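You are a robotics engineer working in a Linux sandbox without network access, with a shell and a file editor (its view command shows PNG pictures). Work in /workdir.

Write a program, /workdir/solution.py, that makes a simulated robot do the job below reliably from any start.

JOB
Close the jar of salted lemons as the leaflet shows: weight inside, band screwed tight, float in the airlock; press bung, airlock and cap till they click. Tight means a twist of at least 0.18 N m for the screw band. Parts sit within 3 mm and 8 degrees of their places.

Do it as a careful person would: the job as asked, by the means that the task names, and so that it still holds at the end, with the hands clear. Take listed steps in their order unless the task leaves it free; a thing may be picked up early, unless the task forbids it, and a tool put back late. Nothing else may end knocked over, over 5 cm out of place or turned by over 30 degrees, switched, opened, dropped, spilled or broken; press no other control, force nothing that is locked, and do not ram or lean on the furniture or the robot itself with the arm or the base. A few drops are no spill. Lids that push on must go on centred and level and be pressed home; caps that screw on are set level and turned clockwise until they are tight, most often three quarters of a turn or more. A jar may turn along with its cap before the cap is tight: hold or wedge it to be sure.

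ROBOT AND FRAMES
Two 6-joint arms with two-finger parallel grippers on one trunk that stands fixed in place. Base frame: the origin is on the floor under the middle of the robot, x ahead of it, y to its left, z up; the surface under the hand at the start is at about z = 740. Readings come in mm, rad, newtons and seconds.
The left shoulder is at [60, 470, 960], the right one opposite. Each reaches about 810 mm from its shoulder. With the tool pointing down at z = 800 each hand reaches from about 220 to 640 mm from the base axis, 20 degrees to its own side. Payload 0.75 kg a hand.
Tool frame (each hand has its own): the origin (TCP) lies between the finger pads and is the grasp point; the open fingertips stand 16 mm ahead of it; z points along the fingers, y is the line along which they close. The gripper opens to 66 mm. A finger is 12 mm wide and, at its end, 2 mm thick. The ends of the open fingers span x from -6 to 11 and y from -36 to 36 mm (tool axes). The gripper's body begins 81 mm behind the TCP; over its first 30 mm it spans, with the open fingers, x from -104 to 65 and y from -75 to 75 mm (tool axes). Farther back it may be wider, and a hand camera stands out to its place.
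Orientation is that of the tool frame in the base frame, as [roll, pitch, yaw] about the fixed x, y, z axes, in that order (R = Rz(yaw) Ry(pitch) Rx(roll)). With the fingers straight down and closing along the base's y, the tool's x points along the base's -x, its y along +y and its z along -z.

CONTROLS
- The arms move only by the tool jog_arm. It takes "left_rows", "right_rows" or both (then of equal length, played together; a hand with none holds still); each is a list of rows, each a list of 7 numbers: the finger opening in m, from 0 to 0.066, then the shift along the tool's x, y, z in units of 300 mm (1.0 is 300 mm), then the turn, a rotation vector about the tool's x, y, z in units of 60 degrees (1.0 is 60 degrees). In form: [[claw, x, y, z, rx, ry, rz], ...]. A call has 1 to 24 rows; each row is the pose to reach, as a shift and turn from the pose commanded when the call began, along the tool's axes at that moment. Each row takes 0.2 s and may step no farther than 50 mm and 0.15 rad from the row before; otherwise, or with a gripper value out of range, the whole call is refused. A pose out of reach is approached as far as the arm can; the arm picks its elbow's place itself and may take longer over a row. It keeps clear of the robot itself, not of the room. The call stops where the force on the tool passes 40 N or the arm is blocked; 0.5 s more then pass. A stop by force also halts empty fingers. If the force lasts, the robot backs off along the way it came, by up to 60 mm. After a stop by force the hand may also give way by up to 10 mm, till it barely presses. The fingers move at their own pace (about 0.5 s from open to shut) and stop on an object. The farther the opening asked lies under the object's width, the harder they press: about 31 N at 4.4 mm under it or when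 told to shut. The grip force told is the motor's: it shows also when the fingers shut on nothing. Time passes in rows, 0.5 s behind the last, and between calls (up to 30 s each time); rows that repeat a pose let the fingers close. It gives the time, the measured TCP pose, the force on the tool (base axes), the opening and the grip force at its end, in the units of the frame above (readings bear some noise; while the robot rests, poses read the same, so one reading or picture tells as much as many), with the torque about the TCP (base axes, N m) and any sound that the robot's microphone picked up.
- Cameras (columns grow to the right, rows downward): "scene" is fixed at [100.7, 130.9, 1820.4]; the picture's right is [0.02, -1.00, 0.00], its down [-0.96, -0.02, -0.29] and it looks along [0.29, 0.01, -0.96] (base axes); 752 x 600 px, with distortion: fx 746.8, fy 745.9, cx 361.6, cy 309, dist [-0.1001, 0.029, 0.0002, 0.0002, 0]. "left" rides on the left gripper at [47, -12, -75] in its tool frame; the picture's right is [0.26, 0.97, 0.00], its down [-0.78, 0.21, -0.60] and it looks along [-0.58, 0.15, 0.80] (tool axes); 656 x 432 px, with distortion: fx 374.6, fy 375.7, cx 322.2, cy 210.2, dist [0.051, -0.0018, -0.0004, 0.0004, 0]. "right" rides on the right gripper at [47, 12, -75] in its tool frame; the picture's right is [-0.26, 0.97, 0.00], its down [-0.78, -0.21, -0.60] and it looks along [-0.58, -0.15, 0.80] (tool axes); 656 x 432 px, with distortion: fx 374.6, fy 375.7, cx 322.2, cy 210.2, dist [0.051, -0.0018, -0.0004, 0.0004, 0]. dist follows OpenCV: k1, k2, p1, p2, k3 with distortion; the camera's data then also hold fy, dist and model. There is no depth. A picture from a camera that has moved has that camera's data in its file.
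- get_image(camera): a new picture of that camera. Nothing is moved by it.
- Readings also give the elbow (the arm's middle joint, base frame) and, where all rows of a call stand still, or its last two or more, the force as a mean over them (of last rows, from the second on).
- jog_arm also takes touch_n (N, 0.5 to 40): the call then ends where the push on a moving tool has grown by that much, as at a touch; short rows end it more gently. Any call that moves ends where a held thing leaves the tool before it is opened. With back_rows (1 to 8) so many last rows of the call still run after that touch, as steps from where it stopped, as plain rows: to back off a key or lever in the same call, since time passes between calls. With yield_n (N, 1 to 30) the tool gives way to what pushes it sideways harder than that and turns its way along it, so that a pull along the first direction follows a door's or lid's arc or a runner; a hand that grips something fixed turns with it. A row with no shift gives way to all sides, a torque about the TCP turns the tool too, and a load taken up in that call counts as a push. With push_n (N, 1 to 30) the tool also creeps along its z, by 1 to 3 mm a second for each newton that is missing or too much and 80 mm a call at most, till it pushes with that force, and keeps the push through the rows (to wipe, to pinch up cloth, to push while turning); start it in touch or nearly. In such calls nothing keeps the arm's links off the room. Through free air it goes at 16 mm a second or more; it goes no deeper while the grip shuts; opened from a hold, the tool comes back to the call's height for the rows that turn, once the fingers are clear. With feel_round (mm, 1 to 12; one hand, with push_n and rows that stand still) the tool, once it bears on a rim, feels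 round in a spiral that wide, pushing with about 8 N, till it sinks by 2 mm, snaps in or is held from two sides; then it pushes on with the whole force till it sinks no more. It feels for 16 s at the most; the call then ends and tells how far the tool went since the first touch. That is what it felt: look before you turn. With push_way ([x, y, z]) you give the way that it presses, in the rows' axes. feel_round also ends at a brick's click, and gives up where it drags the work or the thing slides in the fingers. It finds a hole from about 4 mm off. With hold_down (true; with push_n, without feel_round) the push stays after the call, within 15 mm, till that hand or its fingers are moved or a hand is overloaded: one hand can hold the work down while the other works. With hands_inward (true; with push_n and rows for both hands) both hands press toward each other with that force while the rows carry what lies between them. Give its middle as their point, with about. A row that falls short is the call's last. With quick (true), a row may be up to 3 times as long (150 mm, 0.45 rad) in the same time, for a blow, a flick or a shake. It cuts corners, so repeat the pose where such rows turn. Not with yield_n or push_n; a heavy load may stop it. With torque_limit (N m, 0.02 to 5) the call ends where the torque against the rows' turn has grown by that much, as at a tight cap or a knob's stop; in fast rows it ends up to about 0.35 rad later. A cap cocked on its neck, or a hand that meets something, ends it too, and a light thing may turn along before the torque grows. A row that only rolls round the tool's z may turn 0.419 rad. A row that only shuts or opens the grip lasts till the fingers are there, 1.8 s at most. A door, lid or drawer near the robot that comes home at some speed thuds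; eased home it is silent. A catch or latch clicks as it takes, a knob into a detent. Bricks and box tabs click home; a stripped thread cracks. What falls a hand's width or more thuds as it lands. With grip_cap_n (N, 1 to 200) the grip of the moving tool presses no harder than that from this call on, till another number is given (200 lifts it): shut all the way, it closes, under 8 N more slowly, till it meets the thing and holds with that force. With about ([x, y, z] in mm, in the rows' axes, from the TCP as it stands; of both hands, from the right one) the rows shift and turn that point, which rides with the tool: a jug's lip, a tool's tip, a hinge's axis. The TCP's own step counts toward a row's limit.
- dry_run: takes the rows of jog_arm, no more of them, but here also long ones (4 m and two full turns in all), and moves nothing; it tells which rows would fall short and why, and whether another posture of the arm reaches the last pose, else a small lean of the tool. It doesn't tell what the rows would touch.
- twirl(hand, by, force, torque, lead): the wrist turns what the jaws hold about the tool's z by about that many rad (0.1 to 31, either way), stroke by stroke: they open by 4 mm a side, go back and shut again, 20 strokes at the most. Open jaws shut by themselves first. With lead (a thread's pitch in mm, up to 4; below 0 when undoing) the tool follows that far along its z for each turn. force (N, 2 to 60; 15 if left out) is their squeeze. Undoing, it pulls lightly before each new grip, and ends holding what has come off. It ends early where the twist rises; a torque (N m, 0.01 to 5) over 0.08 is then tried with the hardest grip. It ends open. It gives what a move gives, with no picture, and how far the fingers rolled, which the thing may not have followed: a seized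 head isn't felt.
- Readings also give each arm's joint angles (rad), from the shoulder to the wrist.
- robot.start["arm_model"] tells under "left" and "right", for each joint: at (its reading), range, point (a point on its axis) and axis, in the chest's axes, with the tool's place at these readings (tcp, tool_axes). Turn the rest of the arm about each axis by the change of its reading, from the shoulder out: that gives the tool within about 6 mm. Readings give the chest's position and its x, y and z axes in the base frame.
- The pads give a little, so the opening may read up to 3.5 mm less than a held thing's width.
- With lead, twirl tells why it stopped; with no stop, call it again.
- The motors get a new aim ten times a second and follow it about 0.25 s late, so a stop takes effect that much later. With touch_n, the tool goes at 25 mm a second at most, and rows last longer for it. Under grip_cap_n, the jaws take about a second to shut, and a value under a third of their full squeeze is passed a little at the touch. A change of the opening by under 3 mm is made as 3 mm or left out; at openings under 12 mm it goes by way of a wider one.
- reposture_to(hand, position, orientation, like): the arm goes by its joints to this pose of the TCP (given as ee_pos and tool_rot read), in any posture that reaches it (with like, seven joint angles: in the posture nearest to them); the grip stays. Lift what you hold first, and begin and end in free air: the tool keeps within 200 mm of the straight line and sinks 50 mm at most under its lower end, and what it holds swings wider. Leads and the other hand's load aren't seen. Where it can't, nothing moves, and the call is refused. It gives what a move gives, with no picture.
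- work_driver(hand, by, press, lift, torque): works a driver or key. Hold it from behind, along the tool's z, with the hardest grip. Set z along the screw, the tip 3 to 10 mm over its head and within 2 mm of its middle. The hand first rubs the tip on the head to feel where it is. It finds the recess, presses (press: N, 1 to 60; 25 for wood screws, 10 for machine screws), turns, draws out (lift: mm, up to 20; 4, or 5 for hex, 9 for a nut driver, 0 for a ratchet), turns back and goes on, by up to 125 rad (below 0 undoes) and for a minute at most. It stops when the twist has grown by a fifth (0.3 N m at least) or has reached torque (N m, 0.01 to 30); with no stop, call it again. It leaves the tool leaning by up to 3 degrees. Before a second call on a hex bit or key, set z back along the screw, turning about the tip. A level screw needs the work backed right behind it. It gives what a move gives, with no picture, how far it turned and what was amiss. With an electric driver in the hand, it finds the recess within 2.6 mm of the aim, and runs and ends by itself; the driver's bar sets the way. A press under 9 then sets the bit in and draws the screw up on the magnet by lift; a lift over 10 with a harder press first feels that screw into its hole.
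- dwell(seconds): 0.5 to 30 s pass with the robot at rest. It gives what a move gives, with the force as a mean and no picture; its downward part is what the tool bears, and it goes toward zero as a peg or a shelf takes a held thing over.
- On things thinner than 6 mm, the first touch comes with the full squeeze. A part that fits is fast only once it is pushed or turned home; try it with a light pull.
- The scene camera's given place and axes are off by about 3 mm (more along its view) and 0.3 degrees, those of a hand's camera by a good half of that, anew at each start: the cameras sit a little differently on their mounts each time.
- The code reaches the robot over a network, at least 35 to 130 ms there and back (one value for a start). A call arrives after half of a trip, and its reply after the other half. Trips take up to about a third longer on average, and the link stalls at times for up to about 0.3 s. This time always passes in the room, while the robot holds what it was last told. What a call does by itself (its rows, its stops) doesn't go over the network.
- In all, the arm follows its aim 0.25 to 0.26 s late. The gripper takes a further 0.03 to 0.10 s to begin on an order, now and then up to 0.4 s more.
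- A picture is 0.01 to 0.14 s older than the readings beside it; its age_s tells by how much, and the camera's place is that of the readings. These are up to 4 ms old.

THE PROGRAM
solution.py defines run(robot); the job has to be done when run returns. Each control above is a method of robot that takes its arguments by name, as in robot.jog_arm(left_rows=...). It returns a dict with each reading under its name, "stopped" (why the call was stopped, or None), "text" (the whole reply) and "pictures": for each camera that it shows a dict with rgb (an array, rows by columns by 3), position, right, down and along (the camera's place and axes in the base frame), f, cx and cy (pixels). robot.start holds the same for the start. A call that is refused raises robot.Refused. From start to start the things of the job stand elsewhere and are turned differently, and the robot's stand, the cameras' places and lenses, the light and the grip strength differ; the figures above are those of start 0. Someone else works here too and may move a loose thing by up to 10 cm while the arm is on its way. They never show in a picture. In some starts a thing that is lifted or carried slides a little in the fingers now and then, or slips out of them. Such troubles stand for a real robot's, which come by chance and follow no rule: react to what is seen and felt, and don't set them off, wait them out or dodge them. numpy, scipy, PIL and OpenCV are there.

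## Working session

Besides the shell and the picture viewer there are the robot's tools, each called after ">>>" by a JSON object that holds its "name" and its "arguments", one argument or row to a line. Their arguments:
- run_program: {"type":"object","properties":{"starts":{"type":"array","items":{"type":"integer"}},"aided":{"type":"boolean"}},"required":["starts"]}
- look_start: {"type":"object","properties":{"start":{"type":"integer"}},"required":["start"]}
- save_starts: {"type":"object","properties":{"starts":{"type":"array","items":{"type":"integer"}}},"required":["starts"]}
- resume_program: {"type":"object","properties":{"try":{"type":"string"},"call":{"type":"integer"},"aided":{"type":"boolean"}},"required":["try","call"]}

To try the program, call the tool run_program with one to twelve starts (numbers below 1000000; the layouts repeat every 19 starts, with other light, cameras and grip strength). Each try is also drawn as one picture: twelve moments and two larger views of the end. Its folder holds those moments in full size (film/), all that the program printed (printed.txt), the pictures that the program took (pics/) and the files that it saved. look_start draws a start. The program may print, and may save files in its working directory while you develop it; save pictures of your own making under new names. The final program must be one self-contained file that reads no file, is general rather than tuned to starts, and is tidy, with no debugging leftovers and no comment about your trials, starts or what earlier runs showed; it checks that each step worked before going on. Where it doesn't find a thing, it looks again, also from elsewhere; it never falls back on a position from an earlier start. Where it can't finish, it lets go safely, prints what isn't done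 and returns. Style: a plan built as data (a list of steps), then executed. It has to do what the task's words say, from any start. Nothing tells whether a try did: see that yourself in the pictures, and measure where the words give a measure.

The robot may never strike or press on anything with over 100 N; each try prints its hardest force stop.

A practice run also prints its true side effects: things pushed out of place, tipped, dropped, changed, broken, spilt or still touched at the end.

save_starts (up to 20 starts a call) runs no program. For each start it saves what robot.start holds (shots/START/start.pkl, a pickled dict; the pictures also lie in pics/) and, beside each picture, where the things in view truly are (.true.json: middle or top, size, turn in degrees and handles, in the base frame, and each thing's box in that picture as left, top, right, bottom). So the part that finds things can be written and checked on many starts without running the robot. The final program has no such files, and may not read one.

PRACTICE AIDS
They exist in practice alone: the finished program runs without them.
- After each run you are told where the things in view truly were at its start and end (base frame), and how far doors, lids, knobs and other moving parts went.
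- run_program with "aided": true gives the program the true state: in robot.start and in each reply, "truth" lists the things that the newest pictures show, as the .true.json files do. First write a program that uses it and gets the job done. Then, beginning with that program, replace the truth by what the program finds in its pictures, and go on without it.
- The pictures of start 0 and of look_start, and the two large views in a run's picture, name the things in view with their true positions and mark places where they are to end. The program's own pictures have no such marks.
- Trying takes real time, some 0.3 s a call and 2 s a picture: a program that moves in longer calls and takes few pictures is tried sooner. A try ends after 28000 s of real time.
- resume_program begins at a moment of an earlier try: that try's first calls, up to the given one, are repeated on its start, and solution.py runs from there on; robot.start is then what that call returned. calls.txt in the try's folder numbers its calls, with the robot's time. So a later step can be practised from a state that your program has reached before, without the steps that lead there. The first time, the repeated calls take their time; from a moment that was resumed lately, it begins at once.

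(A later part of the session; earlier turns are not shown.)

```bash
cd /workdir && cat dev/src/40_vision.py dev/src/50_world.py
```

```text
# ---------------------------------------------------------------- pictures

Sighting = namedtuple("Sighting", "pose covariance quality shown")  # in the camera's frame
FAINT = 0.2  # sightings of a lower quality count for nothing


def camera_frame(data):
    u, _, v = np.linalg.svd(np.c_[data["right"], data["down"], data["along"]])
    return frame(u @ v, data["position"])


def finger_solids(opening):
    """Each finger as two convex solids in the tool frame."""
    half, solids = opening / 2, []
    for side in (1, -1):
        blade = [(0, 0, 1, 16.5), (0, 0, -1, 60), (1, 0, 0.19, 11.6), (-1, 0, 0.34, 8.0),
                 (0, side, 0.46, half + 9.9), (0, -side, -0.09, -half - 0.9)]
        root = [(0, 0, 1, -52), (0, 0, -1, 70), (1, 0, 0, 32), (-1, 0, 0, 30),
                (0, side, 0, half + 42), (0, -side, 0, -half - 4.5)]
        solids += [np.array(blade), np.array(root)]
    return solids


class Picture:
    """One picture with its lens. Points and poses are in the camera's frame."""

    def __init__(self, data, mount=None, opening=None):
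        self.rgb, self.mount, self.opening = data["rgb"], mount, opening
        self.size = np.array(self.rgb.shape[1::-1])
        self.focal = np.array([data["f"], data.get("fy", data["f"])])
        self.centre = np.array([data["cx"], data["cy"]])
        self.lens = data.get("dist", np.zeros(5))
        self.log = cv2.GaussianBlur(np.log(self.rgb.astype(np.float32) + 25), (0, 0), 0.7)
        gx, gy = cv2.Sobel(self.log, -1, 1, 0) / 4, cv2.Sobel(self.log, -1, 0, 1) / 4
        steep = np.sqrt((gx * gx + gy * gy).sum(2))
        # Edge directions as doubled angles, so that dark-to-light and light-to-dark count alike.
        self.grain = np.dstack([(gx * gx - gy * gy).sum(2), 2 * (gx * gy).sum(2)])
        self.grain /= (steep * (steep + 0.12) + 1e-6)[..., None]
        self.hsv = cv2.cvtColor(cv2.GaussianBlur(self.rgb.astype(np.float32), (0, 0), 0.8), cv2.COLOR_RGB2HSV)
        self.maps = {}
        # Every fourth pixel: 1 where the fingers leave the view free.
        grid = np.dstack(np.meshgrid(*(np.arange(0.0, n, 4) for n in self.size)))
        lens = np.array([[self.focal[0], 0, self.centre[0]], [0, self.focal[1], self.centre[1]], [0, 0, 1]])
        rays = cv2.undistortPoints(grid.reshape(-1, 1, 2), lens, np.array(self.lens, float))[:, 0]
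        far = np.c_[rays, np.ones(len(rays))] * 1000
        self.uncovered = self.shows(far).reshape(grid.shape[:2]).astype(np.float32)

    def colour(self, name):
        """How much each pixel has this colour, from 0 to 1."""
        if name not in self.maps:
            hue, saturation, value = cv2.split(self.hsv)
            if name == "white":
                match = ramp(1.2 - saturation / 0.3) * ramp(value / np.median(value) * 3 - 1.8)
            elif name == "warm":
                match = ramp(1 - (self.log[..., 2] - self.log[..., 0]) / 0.35)
            else:
                middle, width, least, most = COLOURS[name]
                match = (ramp(2 - 1.5 * np.abs((hue - middle + 180) % 360 - 180) / width) * ramp(value / 12 - 1)
                         * ramp((saturation - least) * 10 + 0.5) * ramp((most - saturation) * 10 + 0.5))
            if name == "table":
                match = np.maximum(match, ramp((self.rgb[..., 2] - 243.0) / 8))
            self.maps[name] = match.astype(np.float32)
        return self.maps[name]

    def project(self, points):
        x, y = np.moveaxis(np.clip(points[..., :2] / np.maximum(points[..., 2:], 1), -1.3, 1.3), -1, 0)
        k1, k2, p1, p2 = self.lens[:4]
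        r2 = x * x + y * y
        gain = 1 + k1 * r2 + k2 * r2 * r2
        return np.stack([x * gain + 2 * p1 * x * y + p2 * (r2 + 2 * x * x),
                         y * gain + 2 * p2 * x * y + p1 * (r2 + 2 * y * y)], -1) * self.focal + self.centre

    def shows(self, points, others=()):
        """Which points are in view and behind neither a finger nor one of the other parts."""
        pixels = self.project(points)
        shown = (points[:, 2] > 20) & (pixels > 3).all(1) & (pixels < self.size - 4).all(1)
        if self.opening is not None:
            for solid in finger_solids(self.opening):
                shown &= passes(self.mount[:3, 3], points @ self.mount[:3, :3].T, solid)
        for shape, pose in others:
            shown[shown] = ~shape.hides(pose, points[shown])
        return shown

    @staticmethod
    def sample(image, pixels, border=cv2.BORDER_REPLICATE):
        grid = np.array(pixels, np.float32, ndmin=3, order="C")
        return cv2.remap(image, grid, None, cv2.INTER_LINEAR, borderMode=border)

    def outline(self, shape, pose, others=()):
        """The visible edge points of a part, their pixels, normals and edge numbers, and their share of all."""
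        points, tangents, edge = shape.edges(pose, 3.5 * np.linalg.norm(pose[:3]) / self.focal[0])
        shown = self.shows(points, others)
        points, pixels = points[shown], self.project(points[shown])
        along = unit(self.project(points + 0.2 * tangents[shown]) - pixels)
        return points, pixels, along[:, ::-1] * [1, -1], edge[shown], shown.mean()

    def agreement(self, pixels, normals, reach):
        """How well the picture's edges follow an outline, for each shift of up to reach pixels."""
        cells = np.round(pixels).astype(int)
        low, high = cells.min(0), cells.max(0) + 1
        stencil = np.zeros((*(high - low)[::-1], 2), np.float32)
        doubled = np.c_[normals[:, 0] ** 2 - normals[:, 1] ** 2, 2 * normals[:, 0] * normals[:, 1]]
        np.add.at(stencil, tuple((cells - low).T[::-1]), doubled)
        x, y = np.meshgrid(np.arange(low[0] - reach, high[0] + reach), np.arange(low[1] - reach, high[1] + reach))
        window = cv2.remap(self.grain, x.astype(np.float32), y.astype(np.float32), cv2.INTER_NEAREST)
        return cv2.matchTemplate(window, stencil, cv2.TM_CCORR) / len(pixels)

    def align(self, shape, guesses, reach, others=()):
        """Shifts each guess by up to reach mm across the view to its best fit; best first."""
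        results = []
        for pose in guesses:
            _, pixels, normals, _, share = self.outline(shape, pose, others)
            if len(pixels) < 12:
                continue
            scale = self.focal[0] / pose[2]
            span = int(np.clip(reach * scale, 2, 70))
            score = cv2.GaussianBlur(self.agreement(pixels, normals, span), (0, 0), 1.0) * share ** 0.25
            row, column = np.unravel_index(score.argmax(), score.shape)
            results.append((score.max(), pose + np.r_[column - span, row - span, 0, 0, 0, 0] / scale))
        return [pose for _, pose in sorted(results, key=lambda result: -result[0])]

    def edge_peaks(self, pixels, normals, dark, reach):
        """Offsets and strengths of the edges (or dark lines) that cross each normal."""
        offsets = np.arange(-reach - 2.5, reach + 2.6, 0.5)
        lines = pixels[:, None] + offsets[:, None] * normals[:, None]
        aside = normals[:, None, ::-1] * [1.5, -1.5]
        level = sum(self.sample(self.log, lines + k * aside) for k in (-1, 0, 1)) / 3
        edge = np.linalg.norm(level[:, 7:-3] - level[:, 3:-7], axis=2)
        trough = np.maximum((level[:, 10:] + level[:, :-10]) / 2 - level[:, 5:-5], 0).sum(2)
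        strength = np.where(dark[:, None], trough, edge)
        before, here, after = strength[:, :-2], strength[:, 1:-1], strength[:, 2:]
        peak = (here >= before) & (here > after)
        between = 0.25 * (before - after) / np.minimum(before - 2 * here + after, -1e-6)
        return offsets[6:-6] + peak * between, peak * here / (here + 0.12)

    def fit(self, shape, guess, covariance, others=(), expected=None):
        """Fits a part's outline to the edges near a guess; None if too little of it shows."""
        pose, prior = guess, np.linalg.inv(covariance)
        expected = guess if expected is None else expected
        for reach, widths in ((5, (3, 2, 1.5)), (3, (1.5, 1, 1)), (2.5, (1, 0.7, 0.7))):
            points, pixels, normals, edge, share = self.outline(shape, pose, others)
            dark = edge < shape.lines
            if len(points) < 12:
                return None
            slope = np.stack([((self.project(points + 0.01 * e) - pixels) * normals).sum(1) * 100
                              for e in np.eye(3)], 1)
            j = np.c_[slope, np.cross(np.cross(points - pose[:3], slope), pose[3:])]
            offsets, strengths = self.edge_peaks(pixels, normals, dark, reach)
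            step, each = np.zeros(6), np.arange(len(points))
            for width in widths:
                pull = strengths ** 2 / (1 + ((offsets - (j @ step)[:, None]) / width) ** 2) ** 2
                best = pull.argmax(1)
                weight = 2 * pull[each, best]
                information = j.T @ (j * weight[:, None]) + prior
                step = np.linalg.solve(information, j.T @ (weight * offsets[each, best]) + prior @ (expected - pose))
            pose = np.r_[pose[:3] + step[:3], unit(pose[3:] + step[3:])]
        paint = carry(shape.facing(pose), shape.paint)
        paint = paint[self.shows(paint, others)]
        if len(paint) < 8:
            return None
        tint = self.sample(self.colour(shape.colour), self.project(paint)).mean()
        grain = self.sample(self.grain, pixels + normals * (j @ step)[:, None])[0]
        match = grain[:, 0] * (normals[:, 0] ** 2 - normals[:, 1] ** 2) + grain[:, 1] * 2 * normals.prod(1)
        match = np.average(np.where(dark, np.sqrt(pull.max(1)), match), weights=1 / (np.bincount(edge)[edge] + 6))
        pixel = np.linalg.norm(pose[:3]) / self.focal[0]
        blur = spread(0.25 * pixel, 0.4 * pixel / shape.size)
        blur[:3, :3] += np.outer(pose[:3], pose[:3]) * (0.3 * pixel / shape.size) ** 2
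        return Sighting(pose, np.linalg.inv(information) + blur, match * ramp(tint / 0.6), share)

    def track(self, shape, expected, covariance, others=()):
        """Measures a part close to where it is expected."""
        ray = unit(expected[:3])
        across = np.eye(3) - np.outer(ray, ray)
        reach = 3 * np.sqrt(np.linalg.eigvalsh(across @ covariance[:3, :3] @ across)[-1])
        depth = np.sqrt(ray @ covariance[:3, :3] @ ray)
        steps = (0, -1.2, 1.2) if depth * shape.size * self.focal[0] > 2 * expected[2] ** 2 else (0,)
        guesses = [expected + np.r_[ray, 0, 0, 0] * depth * k for k in steps]
        square = np.eye(3) - np.outer(expected[3:], expected[3:])
        variances, directions = np.linalg.eigh(square @ covariance[3:, 3:] @ square)
        for variance, direction in zip(variances, directions.T):
            if variance > 0.12 ** 2:
                guesses = [np.r_[guess[:3], unit(guess[3:] + k * np.sqrt(variance) * direction)]
                           for guess in guesses for k in (0, -1, 1, -2, 2)]
        guesses = self.align(shape, guesses, reach, others)
        return self.fit(shape, guesses[0], covariance, others, expected) if guesses else None

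    def recognise(self, shape, expectations, others=()):
        """The best sighting for some pairs of pose and covariance, favouring the earlier; None if it's faint."""
        best, least = None, FAINT + 0.05
        for pose, covariance in expectations:
            sighting = self.track(shape, pose, covariance, others)
            if sighting and sighting.quality > least:
                best, least = sighting, sighting.quality + 0.06
        return best

    def search(self, shape, camera, slack, tilts, others=()):
        """Sightings of a part anywhere on the table, best first; slack is the camera's doubt, in rad."""
        x, y = np.meshgrid(np.arange(150, 800, 2.5), np.arange(-600, 600, 2.5), indexing="ij")
        z = TABLE + shape.depth(tilts[0]) * (1.2 if tilts[0] == 0 else 1)
        to_camera = inverse(camera)
        points = carry(to_camera, np.dstack([x, y, z + 0 * x]))
        pixels = self.project(points)
        shown = self.sample(self.uncovered, pixels / 4, cv2.BORDER_CONSTANT) * (points[..., 2] > 20)
        tint, table = (self.sample(self.colour(name), pixels) * shown for name in (shape.colour, "table"))
        width = shape.radius / 2.5
        blobs = cv2.GaussianBlur(tint, (0, 0), 0.7 * width) - cv2.GaussianBlur(tint, (0, 0), 1.8 * width)
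        blobs *= ramp(0.1 + 3 * cv2.GaussianBlur(table, (0, 0), 1.5 * width))
        peaks = np.argwhere((blobs > 0.015) & (blobs == ndimage.maximum_filter(blobs, int(2 * width))))
        sightings = []
        for (i, k), tilt in product(sorted(peaks, key=lambda peak: -blobs[tuple(peak)])[:6], tilts):
            lying = np.sin(tilt) > 0.1
            poses = [carry_pose(to_camera, shape.resting(x[i, k], y[i, k], tilt, heading))
                     for heading in np.arange(24 if lying else 1) * np.pi / 12]
            if slack > 0.02 and not lying:
                poses = [poses[0] * np.repeat([1 + slack * n, 1], 3) for n in (-1, 0, 1)]
            for guess in self.align(shape, poses, 0.7 * shape.size + 4, others)[:2 if lying else 1]:
                covariance = spread(4, 0.12 if lying else slack + 0.01)
                covariance[:3, :3] += np.outer(guess[:3], guess[:3]) * slack ** 2
                sighting = self.fit(shape, guess, covariance, others)
                if sighting:
                    credit = self.on_table(shape, sighting.pose) * ramp(0.3 + sighting.shown)
                    sightings.append(sighting._replace(quality=sighting.quality * credit))
        return sorted(sightings, key=lambda sighting: -sighting.quality)

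    def on_table(self, shape, pose):
        """Near 1 if the table shows round a part, near 0 for a drawing on the leaflet."""
        a = np.linspace(0, 2 * np.pi, 32, endpoint=False)
        ring = pose[:3] + np.c_[np.cos(a), np.sin(a), 0 * a] * (shape.size + 3)
        ring = ring[self.shows(ring)]
        return ramp(0.2 + 2.5 * self.sample(self.colour("table"), self.project(ring)).mean()) if len(ring) else 0.0


# ---------------------------------------------------------------- what is known

View = namedtuple("View", "camera q picture")


class World:
    """Estimates the errors of the arms and the cameras together with the poses of the parts.

    An arm's errors: six joint offsets, the turn and shift of its base, and those of its camera.
    The earlier belief (mean, prior) and the sightings made since give the state and its covariance.
    """

    ARM_DOUBT = np.repeat([0.04, 0.005, 3.0, 0.003, 1.2], [6, 3, 3, 3, 3])
    SCENE_DOUBT = np.repeat([0.007, 4.0], 3)

    def __init__(self, start):
        doubts = {"left": self.ARM_DOUBT, "right": self.ARM_DOUBT, "scene": self.SCENE_DOUBT,
                  **dict.fromkeys(SHAPES, np.ones(6))}
        ends = np.cumsum([len(doubt) for doubt in doubts.values()])
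        self.index = dict(zip(doubts, np.split(np.arange(ends[-1]), ends[:-1])))
        self.state, self.covariance = np.zeros(ends[-1]), np.diag(np.concatenate(list(doubts.values())) ** 2)
        self.mean, self.prior, self.sightings = self.state.copy(), self.covariance.copy(), []
        self.placed = []
        self.scene, self.mounts = camera_frame(start["pictures"]["scene"]), {}
        for hand in SIDE:
            tool = chain(hand, read_joints(start, hand))[0]
            axes = tool[:3, :3].T @ camera_frame(start["pictures"][hand])[:3, :3]
            self.mounts[hand] = frame(axes, [47.15, -12.5 * SIDE[hand], -75.5])

    def remove(self, shape):
        self.placed = [other for other in self.placed if other is not shape]
        self.sightings = [sighting for sighting in self.sightings if sighting[1] is not shape]

    def place(self, shape, pose, doubt, on=None):
        """Starts a new belief about a part's pose. If it sits on another part, it moves with that."""
        self.remove(shape)
        self.placed.append(shape)
        index = self.index[shape]
        self.mean[index] = self.state[index] = pose
        for matrix in (self.prior, self.covariance):
            matrix[index] = matrix[self.index[on]] if on else 0
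            matrix[:, index] = matrix[:, self.index[on]] if on else 0
            matrix[index, index] += np.square(doubt)

    def place_on_table(self, shape, pose):
        level = abs(pose[5]) > 0.99
        self.place(shape, pose, [100, 100, 0.3, 0.004, 0.004, 0.01] if level else [100, 100, 0.7, 1, 1, 0.02])

    def unsettle(self, keys, doubt, shift=0.0):
        """Allows for a change that these parts, or the errors of an arm, have in common."""
        index = np.concatenate([self.index[key] for key in keys])
        for values, matrix in ((self.mean, self.prior), (self.state, self.covariance)):
            values[index] += np.tile(shift + np.zeros(len(doubt)), len(keys))
            matrix[np.ix_(index, index)] += np.tile(np.diag(np.square(doubt)), (len(keys), len(keys)))

    def pose(self, shape):
        return self.state[self.index[shape]]

    def parts(self, *left_out):
        return [(shape, self.pose(shape)) for shape in self.placed if shape not in left_out]

    def base(self, hand):
        errors = self.state[self.index[hand]]
        return swing(errors[6:9], shoulder(hand), errors[9:12])

    def offsets(self, hand):
        return self.state[self.index[hand][:6]]

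    def tool(self, hand, q):
        """Where the tool truly is when the joints read q."""
        return self.base(hand) @ chain(hand, q + self.offsets(hand))[0]

    def postures(self, hand, tool):
        """The joint readings at which the tool truly is there."""
        return [q - self.offsets(hand) for q in postures(hand, inverse(self.base(hand)) @ tool)]

    def mount(self, hand):
        errors = self.state[self.index[hand]]
        return swing(errors[12:15], FINGERTIP, errors[15:]) @ self.mounts[hand]

    def camera(self, view):
        """A view's camera frame, and for each of its errors the turn and shift that it causes."""
        def free(axes, pivot):
            return np.block([[axes.T, np.cross(pivot, axes.T)], [0 * axes, axes.T]])

        if view.camera == "scene":
            errors, place = self.state[self.index["scene"]], self.scene[:3, 3]
            return swing(errors[:3], place, errors[3:]) @ self.scene, free(np.eye(3), place)
        hand = view.camera
        tool, axes, points = chain(hand, view.q + self.offsets(hand))
        twists = np.vstack([np.c_[axes, np.cross(points, axes)], free(np.eye(3), shoulder(hand)),
                            free(tool[:3, :3], carry(tool, FINGERTIP))])
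        return self.base(hand) @ tool @ self.mount(hand), twists

    def in_view(self, view, *left_out):
        """The parts and their poses in a view's camera frame."""
        to_camera = inverse(self.camera(view)[0])
        return [(shape, carry_pose(to_camera, pose)) for shape, pose in self.parts(*left_out)]

    def linearise(self, view, shape):
        """A part's pose in a view, its derivatives and the indices of the state that they belong to."""
        camera, twists = self.camera(view)
        pose, axes = self.pose(shape), camera[:3, :3]
        by_errors = -np.c_[(np.cross(twists[:, :3], pose[:3]) + twists[:, 3:]) @ axes,
                           np.cross(twists[:, :3], pose[3:]) @ axes].T
        return (carry_pose(inverse(camera), pose), np.c_[by_errors, np.kron(np.eye(2), axes.T)],
                np.r_[self.index[view.camera], self.index[shape]])

    def predict(self, view, shape):
        """Where a part should show in a view, with the covariance of that."""
        pose, j, index = self.linearise(view, shape)
        return pose, j @ self.covariance[np.ix_(index, index)] @ j.T

    def add(self, view, shape, sighting):
        wobble = spread(0.15 + 0.0012 * np.linalg.norm(sighting.pose[:3]), 0.003)
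        self.sightings.append((view, shape, sighting.pose,
                               np.linalg.cholesky(np.linalg.inv(sighting.covariance + wobble)).T))

    def solve(self, tolerances=(12, 6, 3, 3)):
        """Robust least squares, one round for each tolerance (in standard deviations)."""
        earlier = np.linalg.inv(self.prior)
        for tolerance in tolerances:
            information, pull = earlier.copy(), earlier @ (self.mean - self.state)
            for view, shape, seen, weights in self.sightings:
                pose, j, index = self.linearise(view, shape)
                j, miss = weights @ j, weights @ (seen - pose)
                trust = 1 / (1 + miss @ miss / tolerance ** 2)
                information[np.ix_(index, index)] += trust * j.T @ j
                pull[index] += trust * j.T @ miss
            self.covariance = np.linalg.inv(information)
            self.state = self.state + self.covariance @ pull
            for shape in self.placed:
                self.state[self.index[shape][3:]] = unit(self.pose(shape)[3:])

    def learn(self):
        """Works the sightings into the belief for good."""
        self.solve()
        self.mean, self.prior, self.sightings = self.state.copy(), (self.covariance + self.covariance.T) / 2, []
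```

```bash
cd /workdir && cat dev/src/55_stock.py dev/src/60_room.py dev/src/70_motion.py dev/src/75_grasp.py
```

```text
# ---------------------------------------------------------------- finding parts

def on_the_table(shape, camera, pose):
    """The resting pose, in the base frame, that a sighting stands for."""
    middle, axis = np.split(carry_pose(camera, pose), 2)
    tilt = min(shape.rests, key=lambda rest: abs(rest - np.arccos(np.clip(axis[2], -1, 1))))
    rest, eye = shape.resting(0, 0, tilt, np.arctan2(axis[1], axis[0])), camera[:3, 3]
    rest[:3] = eye + (middle - eye) * (rest[2] - eye[2]) / min(middle[2] - eye[2], -1)
    return rest


def agree(world, shape, found, gate, least=0.04):
    """Places a part at the free spot that most of the (view, sightings) pairs bear out. True if there is one."""
    spots = [[(s, on_the_table(shape, world.camera(view)[0], s.pose)) for s in sightings if s.quality > FAINT]
             for view, sightings in found]
    best, most = None, least
    for sighting, pose in (pair for pairs in spots for pair in pairs):
        if gate < 20 and any(np.linalg.norm((at - pose)[:2]) < other.radius + 0.3 * shape.radius
                             for other, at in world.parts(shape)):
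            continue
        backers = []
        for (view, _), pairs in zip(found, spots):
            near = [s for s, other in pairs
                    if np.linalg.norm(other[:3] - pose[:3]) < gate and other[3:] @ pose[3:] > 0.9]
            backers += [(view, s) for s in near[:1]]
        support = sum((s.quality - FAINT) ** 2 for _, s in backers) + 0.1 * (sighting.quality - FAINT) ** 2
        if support > most:
            best, most = (pose, backers), support
    if best:
        world.place_on_table(shape, best[0])
        for view, sighting in best[1]:
            world.add(view, shape, sighting)
    return best is not None


def search(world, shape, view, tilts):
    """A calibrated view and the sightings of a part in it."""
    return view, view.picture.search(shape, world.camera(view)[0], 0.012, tilts, world.in_view(view, shape))


def calibrate(world, views):
    """Finds the standing parts in the first pictures and calibrates the arms on them."""
    found = {shape: [(view, view.picture.search(shape, world.camera(view)[0],
                                                0.01 if view.camera == "scene" else 0.06, [0.0]))
                     for view in views] for shape in SHAPES if shape.rests[0] == 0}
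    for gate in (70, 25, 12):
        for shape in found:
            world.remove(shape)
        for shape in found:
            agree(world, shape, found[shape], gate)
        world.solve([*(gate / 5 * np.array([8, 4, 2, 1, 1])), 4, 3, 3])


# ---------------------------------------------------------------- what is in the way

# The levels at which the outline has the colour, the turns tried (degrees), the least distance from
# the robot, the margin to add, and how far the front leans back over the whole height.
Furnishing = namedtuple("Furnishing", "colour levels length width height turns nearest margin slant")
FURNISHINGS = [Furnishing("warm", (0,), 420, 193, 267, range(-30, 31, 2), 480, 2, 130),  # leaflet
               Furnishing("wood", (28,), 124, 56, 28, range(-90, 90, 3), 250, 1, 0),  # drainer
               Furnishing("wood", (12, 60, 120), 48, 48, 182, (0,), 450, 10, 0)]  # salt mill
CELL = 3.0
GRID = np.dstack(np.meshgrid(np.arange(150, 900, CELL), np.arange(-600, 600, CELL), indexing="ij"))


def level_map(world, views, colour, height, blocks=()):
    """The mean of a colour on a level plane, over the views in which no block hides the cell."""
    cells = np.dstack([GRID, np.full(GRID.shape[:2], TABLE + height)])
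    total = count = 0
    for view in views:
        picture, camera = view.picture, world.camera(view)[0]
        points = carry(inverse(camera), cells)
        pixels = picture.project(points)
        shown = picture.sample(picture.uncovered, pixels / 4, cv2.BORDER_CONSTANT) * (points[..., 2] > 20)
        for planes in blocks:
            shown *= passes(camera[:3, 3], cells - camera[:3, 3], planes)
        total, count = total + shown * picture.sample(picture.colour(colour), pixels), count + shown
    return (total / np.maximum(count, 1.5)).astype(np.float32)


def block(place, width, length, height, margin=0.0, slant=0.0):
    """A block that stands on the table, as a convex solid."""
    normals = unit(np.array([(-1, 0, slant / height), (1, 0, 0), (0, 1, 0), (0, -1, 0), UP])) @ place[:3, :3].T
    points = np.array([(-width, 0, 0), (width, 0, 0), (0, length, 0), (0, -length, 0), (0, 0, 2 * height)]) / 2
    return np.c_[normals, (normals * carry(place, points)).sum(1) + margin]


def find_block(world, views, thing, blocks):
    """The block that a furnishing takes up, or None if it doesn't show."""
    tint = np.min([level_map(world, views, thing.colour, level, blocks) for level in thing.levels], axis=0)
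    span = int(np.hypot(thing.length, thing.width) / 2 / CELL) + 6
    around = np.dstack(np.mgrid[-span:span + 1, -span:span + 1]) * CELL
    most, place = 0.3, None
    for angle in np.radians(thing.turns):
        outside = (np.abs(around @ turn_z(angle)[:2, :2]) - [thing.width / 2, thing.length / 2]).max(2)
        rim = -outside * np.exp(-(outside / 7) ** 2)
        kernel = sum(sign * part / part.sum() for sign, part in ((1, ramp(rim)), (-1, ramp(-rim)), (0.3, outside < 0)))
        score = cv2.filter2D(tint, -1, kernel, borderType=cv2.BORDER_REPLICATE) * (GRID[..., 0] > thing.nearest)
        if score.max() > most:
            most, place = score.max(), frame(turn_z(angle), [*GRID.reshape(-1, 2)[score.argmax()], TABLE])
    if place is None:
        return None
    return block(place, thing.width, thing.length, thing.height, thing.margin, thing.slant)


class Room:
    """The table top and the furnishings on and beside it."""

    def __init__(self, world, views):
        table = level_map(world, views, "table", 0)
        on_top = cv2.morphologyEx((table > 0.3).astype(np.uint8), cv2.MORPH_CLOSE, np.ones((33, 33), np.uint8))
        self.inland = cv2.distanceTransform(np.pad(on_top, 1), cv2.DIST_L2, 3)[1:-1, 1:-1] * CELL
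        middle = (np.abs(GRID[:, 0, 0] - 420) < 80)
        off_top = (np.median(on_top[middle], axis=0) < 0.5) & (GRID[0, :, 1] < -200)
        edge = GRID[0, off_top, 1].max(initial=-600)
        self.blocks = []
        for thing in FURNISHINGS:
            planes = find_block(world, views, thing, self.blocks)
            if planes is not None:
                self.blocks.append(planes)
        self.blocks.append(block(frame(origin=[650, edge - 250, TABLE]), 400, 400, 255))  # the plant's table

    def distance(self, points, parts):
        """Distance of each point from the furnishings and from the parts, given as (shape, pose)."""
        distances = [(points @ planes[:, :3].T - planes[:, 3]).max(-1) for planes in self.blocks]
        for shape, pose in parts:
            along = (points - pose[:3]) @ pose[3:]
            off_axis = np.linalg.norm(points - pose[:3] - along[..., None] * pose[3:], axis=-1)
            for radius, low, high in shape.bulk:
                gaps = np.array([off_axis - radius, np.abs(along + (shape.height - low - high) / 2) - (high - low) / 2])
                distances.append(np.linalg.norm(np.maximum(gaps, 0), axis=0) + np.minimum(gaps.max(0), 0))
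        return np.min(distances, axis=0)


# ---------------------------------------------------------------- moving

def hand_spheres(opening):
    """Rows (x, y, z, radius) that stand for a hand in its tool frame, the fingertips first."""
    rows = [(x, side * (opening / 2 + y), 16 - back, 0.5 + 0.1 * back)
            for back in (0, 7, 15, 25, 38, 52, 66) for side in (1, -1)
            for x in (8 + 0.19 * back, -2 - 0.34 * back) for y in (0.05 * back, 1.9 + 0.4 * back)]
    rows += [(x, y, -88, 18) for x in (-14, 14) for y in (-64, -32, 0, 32, 64)]
    rows += [(x, y, z, 20) for x, z in ((-92, -104), (-66, -104), (-92, -128), (53, -82)) for y in (-12, 12)]
    rows += [(0, 0, z, 42) for z in (-125, -160, -200)]
    return np.array(rows)


def clearance(room, parts, hand, q, world, opening, load=None):
    """The least gap between an arm, with the (shape, pose in the tool frame) that it holds, and all else."""
    tool, _, joints = chain(hand, q + world.offsets(hand))
    spheres = hand_spheres(opening)
    if load is not None:
        shape, pose = load
        a = np.arange(10) * np.pi / 5
        rims = [np.c_[r * np.cos(a), r * np.sin(a), z - shape.height / 2 + 0 * a]
                for r, *ends in shape.bulk for z in ends]
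        rims = carry(shape.facing(pose), np.vstack(rims))
        spheres = np.vstack([spheres, np.c_[rims, np.ones(len(rims))]])
    points = carry(world.base(hand), np.vstack([carry(tool, spheres[:, :3]), np.linspace(joints[2], joints[3], 6)]))
    radii = np.r_[spheres[:, 3], [42] * 6]
    over_table = (points[:, 2] - TABLE - radii) * np.where(radii < 3, 10, 1)
    return min((room.distance(points, parts) - radii).min(), over_table.min())


def strain(q):
    """How awkward a posture is; infinite if it's out of range."""
    margin = np.minimum(q - JOINT_LOW, JOINT_HIGH - q)
    if margin.min() < 0.1 or q[2] < 0.5:
        return np.inf
    return ((ramp(1 - margin / 0.45) ** 2).sum() + 3 * ramp((1 - q[2]) / 0.5) ** 2
            + 4 * ramp(1 - abs(q[4]) / 0.45) ** 2 + 0.15 * q[3] ** 2 + 0.05 * q[5] ** 2)


class Arm:
    """Moves an arm to true poses, allowing for the sag and the friction of its joints."""

    def __init__(self, robot, world, hand):
        self.robot, self.world, self.hand = robot, world, hand
        self.opening = OPEN
        self.read(robot.start)
        self.aim = self.q

    def read(self, reply):
        self.q = read_joints(reply, self.hand)
        self.width = reply[self.hand + "_gripper_width"]
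        self.reply = reply
        if reply.get("stopped"):
            self.aim = self.q

    @property
    def tool(self):
        return self.world.tool(self.hand, self.q)

    def nearest(self, tool, q):
        """The posture for a tool pose that follows on from q, or None if that's out of range."""
        options = [q + wrap(option - q) for option in self.world.postures(self.hand, tool)]
        best = min(options, key=lambda option: np.abs(option - q).sum(), default=None)
        return best if options and (best > JOINT_LOW + 0.02).all() and (best < JOINT_HIGH - 0.02).all() else None

    def aims(self, path):
        """The joint commands that lead the arm through these postures."""
        before, aims = self.q, []
        mean, half = joint_lag(self.hand, before)
        drag = np.clip(self.aim - before - mean, -1.5 * half, 1.5 * half)
        for q in path:
            mean, half = joint_lag(self.hand, q)
            drag = np.where(q - before > 0.0006, np.maximum(drag, 0.85 * half), drag)
            drag = np.where(q - before < -0.0006, np.minimum(drag, -0.85 * half), drag)
            aims.append(q + mean + drag)
            before = q
        return aims

    def play(self, aims, **options):
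        """Sends joint commands as rows, with more rows in between where they lie far apart."""
        steps, last = [], self.aim
        for aim in aims:
            change = inverse(chain(self.hand, last)[0]) @ chain(self.hand, aim)[0]
            count = 1 + int(max(np.linalg.norm(change[:3, 3]) / 40, np.linalg.norm(turn_vector(change[:3, :3])) / 0.13))
            steps += list(np.linspace(last, aim, count + 1)[1:])
            last = aim
        for first in range(0, len(steps), 24):
            origin, rows = inverse(chain(self.hand, self.aim)[0]), []
            for self.aim in steps[first:first + 24]:
                change = origin @ chain(self.hand, self.aim)[0]
                rows.append([self.opening / 1000, *(change[:3, 3] / 300), *(turn_vector(change[:3, :3]) * 3 / np.pi)])
            self.read(self.robot.jog_arm(**{self.hand + "_rows": np.array(rows).tolist()}, **options))
            if self.reply["stopped"]:
                break
        return self.reply

    def path(self, goal, pace):
        """Postures along the straight way to a tool pose, at most pace mm apart."""
        start, q, path = self.tool, self.q, []
        shift, rotation = goal[:3, 3] - start[:3, 3], turn_vector(goal[:3, :3] @ start[:3, :3].T)
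        count = 1 + int(max(np.linalg.norm(shift) / pace, np.linalg.norm(rotation) / 0.1))
        for share in np.linspace(0, 1, count + 1)[1:]:
            q = self.nearest(swing(share * rotation, start[:3, 3], share * shift) @ start, q)
            if q is None:
                raise Setback("the arm doesn't reach there")
            path.append(q)
        return path

    def miss(self, goal):
        return carry(self.tool, FINGERTIP) - carry(goal, FINGERTIP)

    def move(self, goal, pace=8.0):
        """Goes straight to a tool pose. Returns by how much it stays off."""
        aims = self.aims(self.path(goal, pace))
        if self.play(aims + aims[-1:])["stopped"]:
            raise Setback(self.reply["stopped"])
        return self.miss(goal)

    def home_in(self, goal, tolerance):
        """Corrects a few times until the fingertips are within the tolerance, seen from above."""
        for _ in range(6):
            miss = self.move(goal)
            if np.hypot(*miss[:2]) < tolerance and abs(miss[2]) < 2:
                break

    def swing_to(self, q, splits=3):
        """Goes to a posture by the joints, in shorter legs if the robot refuses the whole way."""
        aim = self.aims([q])[0]
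        tool = chain(self.hand, aim)[0]
        try:
            reply = self.robot.reposture_to(
                hand=self.hand, position=tool[:3, 3].tolist(), like=np.insert(aim, 2, 0).tolist(),
                orientation=Rotation.from_matrix(tool[:3, :3]).as_euler("xyz").tolist())
        except self.robot.Refused as refusal:
            if not splits:
                raise Setback(f"the arm finds no way ({refusal})") from refusal
            for stop in ((self.q + q) / 2, q):
                self.swing_to(stop, splits - 1)
            return
        self.aim = aim
        self.read(reply)
        if reply["stopped"]:
            raise Setback(reply["stopped"])

    def grip(self, opening, **options):
        if opening != self.opening:
            self.opening = opening
            self.play([self.aim] * 3, **options)

    def give(self, q, force, point):
        """The extra joint commands that make a point of the hand push with this force."""
        lever = point - self.world.tool(self.hand, q)[:3, 3]
        return jacobian(self.hand, q).T @ np.r_[force, np.cross(lever, force)] / 1000 / STIFFNESS

    def press(self, goal, force, point):
        """Pushes a point straight down, with a force that would be left if the tool reached the goal."""
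        q = self.nearest(goal, self.q)
        aim = q + joint_lag(self.hand, q)[0] + self.give(q, -force * UP, point)
        return self.play([*np.linspace(self.aim, aim, 7)[1:], aim])


# ---------------------------------------------------------------- choosing a grasp

PINCH = np.array([3.0, 0.0, 12.0])  # the point of the tool frame that lies on a held part's axis
BLOCKED = 10.0  # the cost of a stance in which the arm would touch something

# A part is this wide between the fingers, whose tips stay above the floor (a height over its foot).
# The leans are angles between the fingers and its axis, in degrees; some grips can't seat the part.
Grip = namedtuple("Grip", "width floor leans force seats", defaults=[200, True])
FROM_ABOVE = tuple(range(-48, 49, 8))
FROM_THE_SIDE = (-60, -70, -80, -90)

Stance = namedtuple("Stance", "cost hand grip lean heading q opening")


def grasp(shape, pose, grip, lean, heading):
    """The tool frame that holds a part in this pose."""
    side = np.cross(UP, pose[3:]) if abs(pose[5]) < 0.9 else np.cross(pose[3:], [1.0, 0, 0])
    axes = np.c_[np.cross(unit(side), pose[3:]), unit(side), pose[3:]] @ tool_axes(heading, lean)
    return frame(axes, shape.point(pose, grip.floor + 6 + 3 * abs(np.sin(lean))) - axes @ PINCH)


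def best_stance(world, room, parts, hand, shape, pose, grip, lean, rise):
    """The best way for a hand to hold a part in a pose at this lean and rise by that much, or None."""
    options = []
    for heading in np.arange(36) * np.pi / 18:
        tool = grasp(shape, pose, grip, lean, heading)
        if tool[2, 2] < 0.1:
            for pair in zip(world.postures(hand, tool), world.postures(hand, raised(tool, rise))):
                if np.abs(pair[1] - pair[0]).max() < 0.6:
                    options += [(max(map(strain, pair)) + extra, heading, pair, min(grip.width + spare, OPEN))
                                for spare, extra in ((16, 0.0), (9, 1.0))]
    best = None
    for cost, heading, pair, opening in sorted(options, key=lambda option: option[0]):
        if cost >= (best.cost if best else BLOCKED):
            break
        gap = min(clearance(room, parts, hand, q, world, opening) for q in pair)
        cost += 3 * max(0, 1 - gap / 12) ** 2 + BLOCKED * (gap < 0)
        if best is None or cost < best.cost:
            best = Stance(cost, hand, grip, lean, heading, pair[0], opening)
    return best


def effort(stance):
    """A stance's cost, and more for slanting fingers where upright ones are best."""
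    return stance.cost + (stance.grip.leans is FROM_ABOVE) * (stance.lean / 0.5) ** 2


def best_transfer(takes, puts):
    """Of two lists of stances, the best pair with the same hold on the part: (cost, take, put)."""
    pairs = [(effort(take) + put.cost, take, put) for take in takes for put in puts if take[1:4] == put[1:4]]
    return min(pairs, key=lambda pair: pair[0], default=(np.inf, None, None))
```

```bash
cd /workdir && cat dev/src/80_work.py dev/src/83_hands.py
```

```text
# ---------------------------------------------------------------- looking and moving about

# Tool poses for the left hand, mirrored for the right: x, y, z, heading and lean.
PARK = (270, 440, 1040, -0.3, 0.0)
LOOKOUTS = [(350, 330, 980, 0.0, -0.1), (320, 120, 980, 0.0, -0.1), (300, 200, 970, -0.9, 0.1),
            (500, 260, 990, -1.8, 0.0)]

Load = namedtuple("Load", "shape pose arm stance")  # the pose is in the tool frame


class Workplace:
    """The robot at the table: what it knows, how it looks and how it gets about."""

    def __init__(self, robot):
        self.robot = robot
        self.world = World(robot.start)
        self.arms = {hand: Arm(robot, self.world, hand) for hand in SIDE}
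        self.room = None
        self.load = None

    def view(self, camera, data):
        if camera == "scene":
            return View(camera, None, Picture(data))
        arm = self.arms[camera]
        return View(camera, arm.q, Picture(data, self.world.mount(camera), arm.width))

    def look(self, camera):
        return self.view(camera, self.robot.get_image(camera=camera)["pictures"][camera])

    def carried(self, arm):
        """The shape that an arm carries and its pose in the tool frame, or None."""
        return self.load[:2] if self.load and self.load.arm is arm else None

    def others(self, view, shape):
        """What may hide a part in a view."""
        others = self.world.in_view(view, shape)
        if self.carried(self.arms.get(view.camera)):
            others.append((self.load.shape, carry_pose(inverse(view.picture.mount), self.load.pose)))
        return others

    def in_sight(self, view, shape):
        """The share of a part's outline that should show in a view."""
        pose = self.world.predict(view, shape)[0]
        return view.picture.outline(shape, pose, self.others(view, shape))[4] if pose[2] > 40 else 0.0

    def measure(self, view, shape, doubts):
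        """Measures a part within one of these doubts of where it's believed to be. Returns the sighting."""
        if self.in_sight(view, shape) < 0.2:
            return None
        pose, covariance = self.world.predict(view, shape)
        sighting = view.picture.recognise(shape, [(pose, 2 * covariance + doubt) for doubt in doubts],
                                          self.others(view, shape))
        if sighting:
            self.world.add(view, shape, sighting)
        return sighting

    def inspect(self, arm, shapes, slack=1.0):
        """Measures parts from where a hand is. Returns the view and the parts that it shows."""
        view, seen = self.look(arm.hand), []
        self.world.unsettle([arm.hand], np.repeat([0.001, 0.0, 0.3, 0.0], [6, 3, 3, 6]))
        for shape in shapes:
            if self.measure(view, shape, [spread(0.5 if seen else slack, 0.02)]):
                seen.append(shape)
                self.world.solve((6, 3))
        self.world.learn()
        return view, seen

    def lookout(self, hand, place, rise=0):
        x, y, z, heading, lean = place
        tool = frame(tool_axes(heading * SIDE[hand], lean), [x, y * SIDE[hand], z + rise])
        return min(self.world.postures(hand, tool), key=lambda q: abs(q[3]))

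    def survey(self):
        """Finds the parts and the furnishings, and calibrates the arms."""
        for hand, arm in self.arms.items():
            arm.swing_to(self.lookout(hand, PARK))
        views = [self.look("scene")]
        for hand, arm in self.arms.items():
            for place in LOOKOUTS:
                arm.swing_to(self.lookout(hand, place))
                views.append(self.look(hand))
            arm.swing_to(self.lookout(hand, PARK))
        self.take_stock(views)

    def take_stock(self, views):
        world = self.world
        calibrate(world, views)
        for shape in SHAPES:
            if shape not in world.placed:
                agree(world, shape, [search(world, shape, view, shape.rests[:1]) for view in views], 12)
                world.solve()
        world.sightings = []
        for view, shape in product(views, world.placed):
            self.measure(view, shape, [spread(1.5, 0.02)])
        world.learn()
        self.room = Room(world, views)

    def search_from(self, arm, q, shape):
        self.take_turn(arm.hand).grip(OPEN)
        self.travel(arm, q)
        return search(self.world, shape, self.look(arm.hand), shape.rests)

    def outlooks(self, spot):
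        """Two arms and postures from which a hand's camera has a spot in full view, from different sides."""
        options = []
        for arm, heading, lean in product(self.arms.values(), np.arange(8) * np.pi / 4, (-0.6, -0.3, 0, 0.3, 0.6)):
            axes = tool_axes(heading, lean)
            for q in self.world.postures(arm.hand, frame(axes, spot - axes @ [-30, 0, 110])):
                if strain(q) < 4 and self.gap(arm, q) > 20:
                    options.append((strain(q) + lean ** 2, heading, arm, q))
        options.sort(key=lambda option: option[0])
        others = [option for option in options if np.cos(option[1] - options[0][1]) < 0.5]
        return [option[2:] for option in options[:1] + others[:1]]

    def seek(self, shape):
        """Searches the table for a part from more and more places, and goes close to what looks like it."""
        world = self.world
        arms = sorted(self.arms.values(), key=lambda arm: -SIDE[arm.hand] * world.pose(shape)[1])
        places = [(arm, self.lookout(arm.hand, place, 25)) for arm, place in product(arms, LOOKOUTS)
                  if not self.carried(arm)]
        for arm in arms:
            self.park(arm)
        found = [search(world, shape, self.look("scene"), shape.rests)]
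        while True:
            if agree(world, shape, found, 12, 0.04 if places else 0.01):
                if shape is JAR:
                    break
                spot = world.pose(shape)[:3].copy()
                world.remove(shape)
                if agree(world, shape, [self.search_from(*outlook, shape) for outlook in self.outlooks(spot)], 12):
                    break
                found = [(view, [s for s in sightings if np.linalg.norm(
                    on_the_table(shape, world.camera(view)[0], s.pose)[:3] - spot) > 25]) for view, sightings in found]
            elif places:
                found.append(self.search_from(*places.pop(0), shape))
            else:
                raise Setback(f"the {shape.name} isn't to be seen")
        world.learn()

    def gap(self, arm, q):
        return clearance(self.room, self.world.parts(), arm.hand, q, self.world, arm.width, self.carried(arm))

    def above(self, arm, q, height):
        """A posture this much higher, drawn towards the shoulder if need be."""
        tool = self.world.tool(arm.hand, q)
        for inward in (0.0, 0.1, 0.2, 0.3):
            shift = height * UP + inward * (shoulder(arm.hand) - tool[:3, 3]) * [1, 1, 0]
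            higher = arm.nearest(frame(origin=shift) @ tool, q)
            if higher is not None and strain(higher) < np.inf and np.abs(higher - q).max() < 1.5:
                return higher
        return q

    def travel(self, arm, goal):
        """Goes to a posture by the shortest of some ways that keeps off the table and clear of everything."""
        def lifted(q, extra):
            height = extra + max(0, TABLE + 105 - self.world.tool(arm.hand, q)[2, 3])
            return [self.above(arm, q, height)] if height > 10 else []

        def worst(a, b):
            """The least gap on a leg; at its own ends the way needn't be any clearer than they are."""
            stops = np.linspace(a, b, 4 + int(np.abs(b - a) @ [30, 30, 25, 12, 12, 8]))
            return min(self.gap(arm, q) + sum(excuse * ramp(1 - np.linalg.norm(q - end) / 0.3) for end, excuse in ends)
                       for q in stops)

        if goal is None:
            raise Setback("the arm doesn't reach there")
        ends, best = [(q, max(0, 25 - self.gap(arm, q))) for q in (arm.q, goal)], (-np.inf,)
        for first, second in sorted(product((0, 60, 130, 220), repeat=2), key=sum):
            way = lifted(arm.q, first) + lifted(goal, second) + [goal]
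            least = min(worst(a, b) for a, b in zip([arm.q] + way, way))
            if least > best[0]:
                best = least, way
            if least > 20:
                break
        for q in best[1]:
            arm.swing_to(q)
        return best[0]

    def park(self, arm):
        q = self.lookout(arm.hand, PARK)
        if np.abs(q - arm.q).max() > 0.1:
            self.travel(arm, q)

    def take_turn(self, hand):
        """Gets the other arm out of the way and gives this one."""
        for arm in self.arms.values():
            if arm.hand != hand:
                self.park(arm)
        return self.arms[hand]

    def vantage(self, arm, tool, q, shape):
        """A posture near a tool pose from which the hand's camera sees a part well."""
        view, best = self.view(arm.hand, self.robot.start["pictures"][arm.hand]), (-np.inf, None)
        for shift in product((-80, -40, 0, 40, 80), (-80, -40, 0, 40, 80), (0, 30)):
            near = arm.nearest(frame(origin=shift) @ tool, q)
            if near is not None and strain(near) < 6:
                score = np.log(self.in_sight(view._replace(q=near), shape) + 0.02) - np.linalg.norm(shift) / 150
                if score > best[0] and self.gap(arm, near) > 10:
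                    best = score, near
        return best[1]


# ---------------------------------------------------------------- taking parts and setting them down

GRIPS = {WEIGHT: [Grip(14, 9.5, FROM_ABOVE)],
         LID: [Grip(25, 8.5, FROM_ABOVE)],
         BAND: [Grip(58.5, 2.0, FROM_ABOVE)],
         BUNG: [Grip(23, 9.5, FROM_ABOVE, force=6)],
         CUP: [Grip(32, 22.0, FROM_THE_SIDE), Grip(32, 32.0, FROM_THE_SIDE), Grip(8, -2.2, (115, -115), seats=False)],
         FLOAT: [Grip(18, 22.0, FROM_ABOVE)],
         CAP: [Grip(38.7, 1.0, FROM_ABOVE)]}


class Hands(Workplace):
    """Handling of loose parts."""

    def stances(self, shape, pose, grips, rise, left_out=(), hands=SIDE):
        parts = self.world.parts(shape, *left_out)
        found = [best_stance(self.world, self.room, parts, hand, shape, pose, grip, np.radians(lean), rise)
                 for hand, grip in product(hands, grips) for lean in grip.leans]
        return [stance for stance in found if stance]

    def stances_as_held(self, pose, rise, left_out=()):
        """The stance, if there is one, that brings the load to a pose with the hold that it has."""
        shape, _, arm, held = self.load
        stance = best_stance(self.world, self.room, self.world.parts(*left_out), arm.hand, shape, pose,
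                             held.grip, held.lean, rise)
        return [stance] if stance else []

    def confirm(self, arm, shape, company):
        """Measures a part from close by, and forgets its place if it isn't there."""
        world = self.world
        view = self.inspect(arm, company, 2.0)[0]
        pose = world.pose(shape).copy()
        sighting = self.measure(view, shape, [spread(2, 0.02), spread(5, 0.13)])
        if shape.clear and abs(pose[5]) < 0.5:
            reverse = np.r_[shape.point(pose, 0.75 * shape.height), -pose[3:]]
            guess = carry_pose(inverse(world.camera(view)[0]), reverse), spread(3, 0.05)
            rival = view.picture.recognise(shape, [guess], self.others(view, shape))
            if rival and rival.quality > (sighting.quality + 0.03 if sighting else 0.33):
                world.place_on_table(shape, reverse)
                world.add(view, shape, rival)
                world.learn()
                raise Setback(f"the {shape.name} lies the other way round")
        if not sighting:
            world.remove(shape)
            raise Setback(f"the {shape.name} isn't where it was")
        world.unsettle([shape], [2, 2, 0, 0.1, 0.1, 0] if abs(pose[5]) < 0.9 else [2, 2, 0, 0, 0, 0])
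        world.learn()

    def take_hold(self, shape, stance, company=()):
        """Looks at a part from close by and closes the fingers on it. Returns the load that it makes."""
        arm, world = self.take_turn(stance.hand), self.world

        def goal():
            return grasp(shape, world.pose(shape), stance.grip, stance.lean, stance.heading)

        pose = world.pose(shape)
        rise = pose[2] + shape.depth(np.arccos(np.clip(-pose[5], -1, 1))) + 12 - carry(goal(), FINGERTIP)[2]
        arm.grip(stance.opening)
        self.travel(arm, arm.nearest(raised(goal(), rise + 10), stance.q))
        for height in (rise, rise - 4):
            arm.move(raised(goal(), height))
            self.confirm(arm, shape, company)
        arm.home_in(raised(goal(), rise - 7), 1.2)
        arm.move(raised(goal(), 4))
        if arm.move(goal())[2] > 2 and arm.move(goal())[2] > 3:
            raise Setback("the fingers are in touch with something")
        pose = carry_pose(inverse(arm.tool), world.pose(shape)) * [1, 0, 1, 1, 0, 1]
        arm.grip(0.0, grip_cap_n=stance.grip.force)
        load = Load(shape, np.r_[pose[:3], unit(pose[3:])], arm, stance)
        if not self.holds(load):
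            raise Setback(f"the fingers didn't get the {shape.name}")
        return load

    @staticmethod
    def holds(load):
        return 0.6 * load.stance.grip.width - 1 < load.arm.width < load.stance.grip.width + 2

    def pick(self, shape, stance, company=()):
        self.load = self.take_hold(shape, stance, company)
        self.world.remove(shape)
        arm = self.load.arm
        arm.move(raised(arm.tool, 35))
        self.measure_load(self.look(arm.hand))

    def measure_load(self, view):
        """Measures how the load sits in the fingers, where it may have slid or swung."""
        shape, pose, arm, stance = self.load
        if not self.holds(self.load):
            raise Setback(f"the {shape.name} has slipped out")
        to_camera = inverse(view.picture.mount)
        shape = shape.squashed(to_camera[:3, 1], min(1.0, (arm.width + 2) / stance.grip.width))
        both = np.kron(np.eye(2), to_camera[:3, :3])
        sighting = view.picture.recognise(shape, [
            (carry_pose(to_camera, pose), both @ np.diag(np.square([shift, 0.7, shift, tilt, 0.03, tilt])) @ both.T)
            for shift, tilt in ((1.5, 0.08), (4, 0.2))])
        if sighting:
            self.load = self.load._replace(pose=carry_pose(view.picture.mount, sighting.pose))

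    def holding_at(self, stance, target):
        """The tool frame, as near to the stance as may be, that brings the load to the target pose."""
        planned = grasp(self.load.shape, target, stance.grip, stance.lean, stance.heading)[:3, :3]
        axis = planned @ self.load.pose[3:]
        normal = np.cross(axis, target[3:])
        axes = turn(unit(normal) * np.arctan2(np.linalg.norm(normal), axis @ target[3:])) @ planned
        return frame(axes, target[:3] - axes @ self.load.pose[:3])

    def let_go(self, load, rise):
        arm = load.arm
        arm.move(arm.tool)
        arm.grip(min(OPEN, max(12.0, load.stance.grip.width + 8)))
        self.load = None
        arm.move(raised(arm.tool, rise))

    def free_spots(self, shape):
        """Some places on the table with room round them and within easy reach, the best first."""
        cells = GRID[::5, ::5].reshape(-1, 2)
        room = self.room.distance(np.c_[cells, np.full(len(cells), TABLE + 10)], self.world.parts(shape))
        room = np.minimum(room, self.room.inland[::5, ::5].ravel() - 20) - shape.size
        score = np.where(room > 10, np.minimum(room, 45) - 0.1 * np.linalg.norm(cells - [400, 0], axis=1), -np.inf)
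        for _ in range(10):
            if score.max() > -np.inf:
                spot = cells[score.argmax()]
                score[np.linalg.norm(cells - spot, axis=1) < 50] = -np.inf
                yield spot

    def set_down(self, onward=lambda pose: 0.0):
        """Sets the load on the table, where the cost of taking it onward is low."""
        shape, _, arm, _ = self.load
        best = (np.inf,)
        for tilt, spot in product(shape.rests, list(self.free_spots(shape))):
            poses = [shape.resting(*spot, tilt, heading)
                     for heading in np.arange(8 if np.sin(tilt) > 0.1 else 1) * np.pi / 4]
            options = [(stance.cost, stance, pose) for pose in poses for stance in self.stances_as_held(pose, 40)]
            cost, stance, pose = min(options, key=lambda option: option[0], default=(np.inf, None, None))
            if cost < min(best[0], BLOCKED):
                best = min(best, (cost + min(onward(pose), BLOCKED), stance, pose), key=lambda option: option[0])
            if best[0] < 4:
                break
        if best[0] == np.inf:
            raise Setback(f"there's no room for the {shape.name}")
        _, stance, pose = best
        self.travel(arm, arm.nearest(raised(self.holding_at(stance, pose), 30), stance.q))
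        self.measure_load(self.look(arm.hand))
        arm.move(raised(self.holding_at(stance, pose), 6))
        arm.move(self.holding_at(stance, pose), 2)
        self.world.place(shape, carry_pose(arm.tool, self.load.pose), [3, 3, 1, 0.05, 0.05, 0.05])
        self.let_go(self.load, 30)
```

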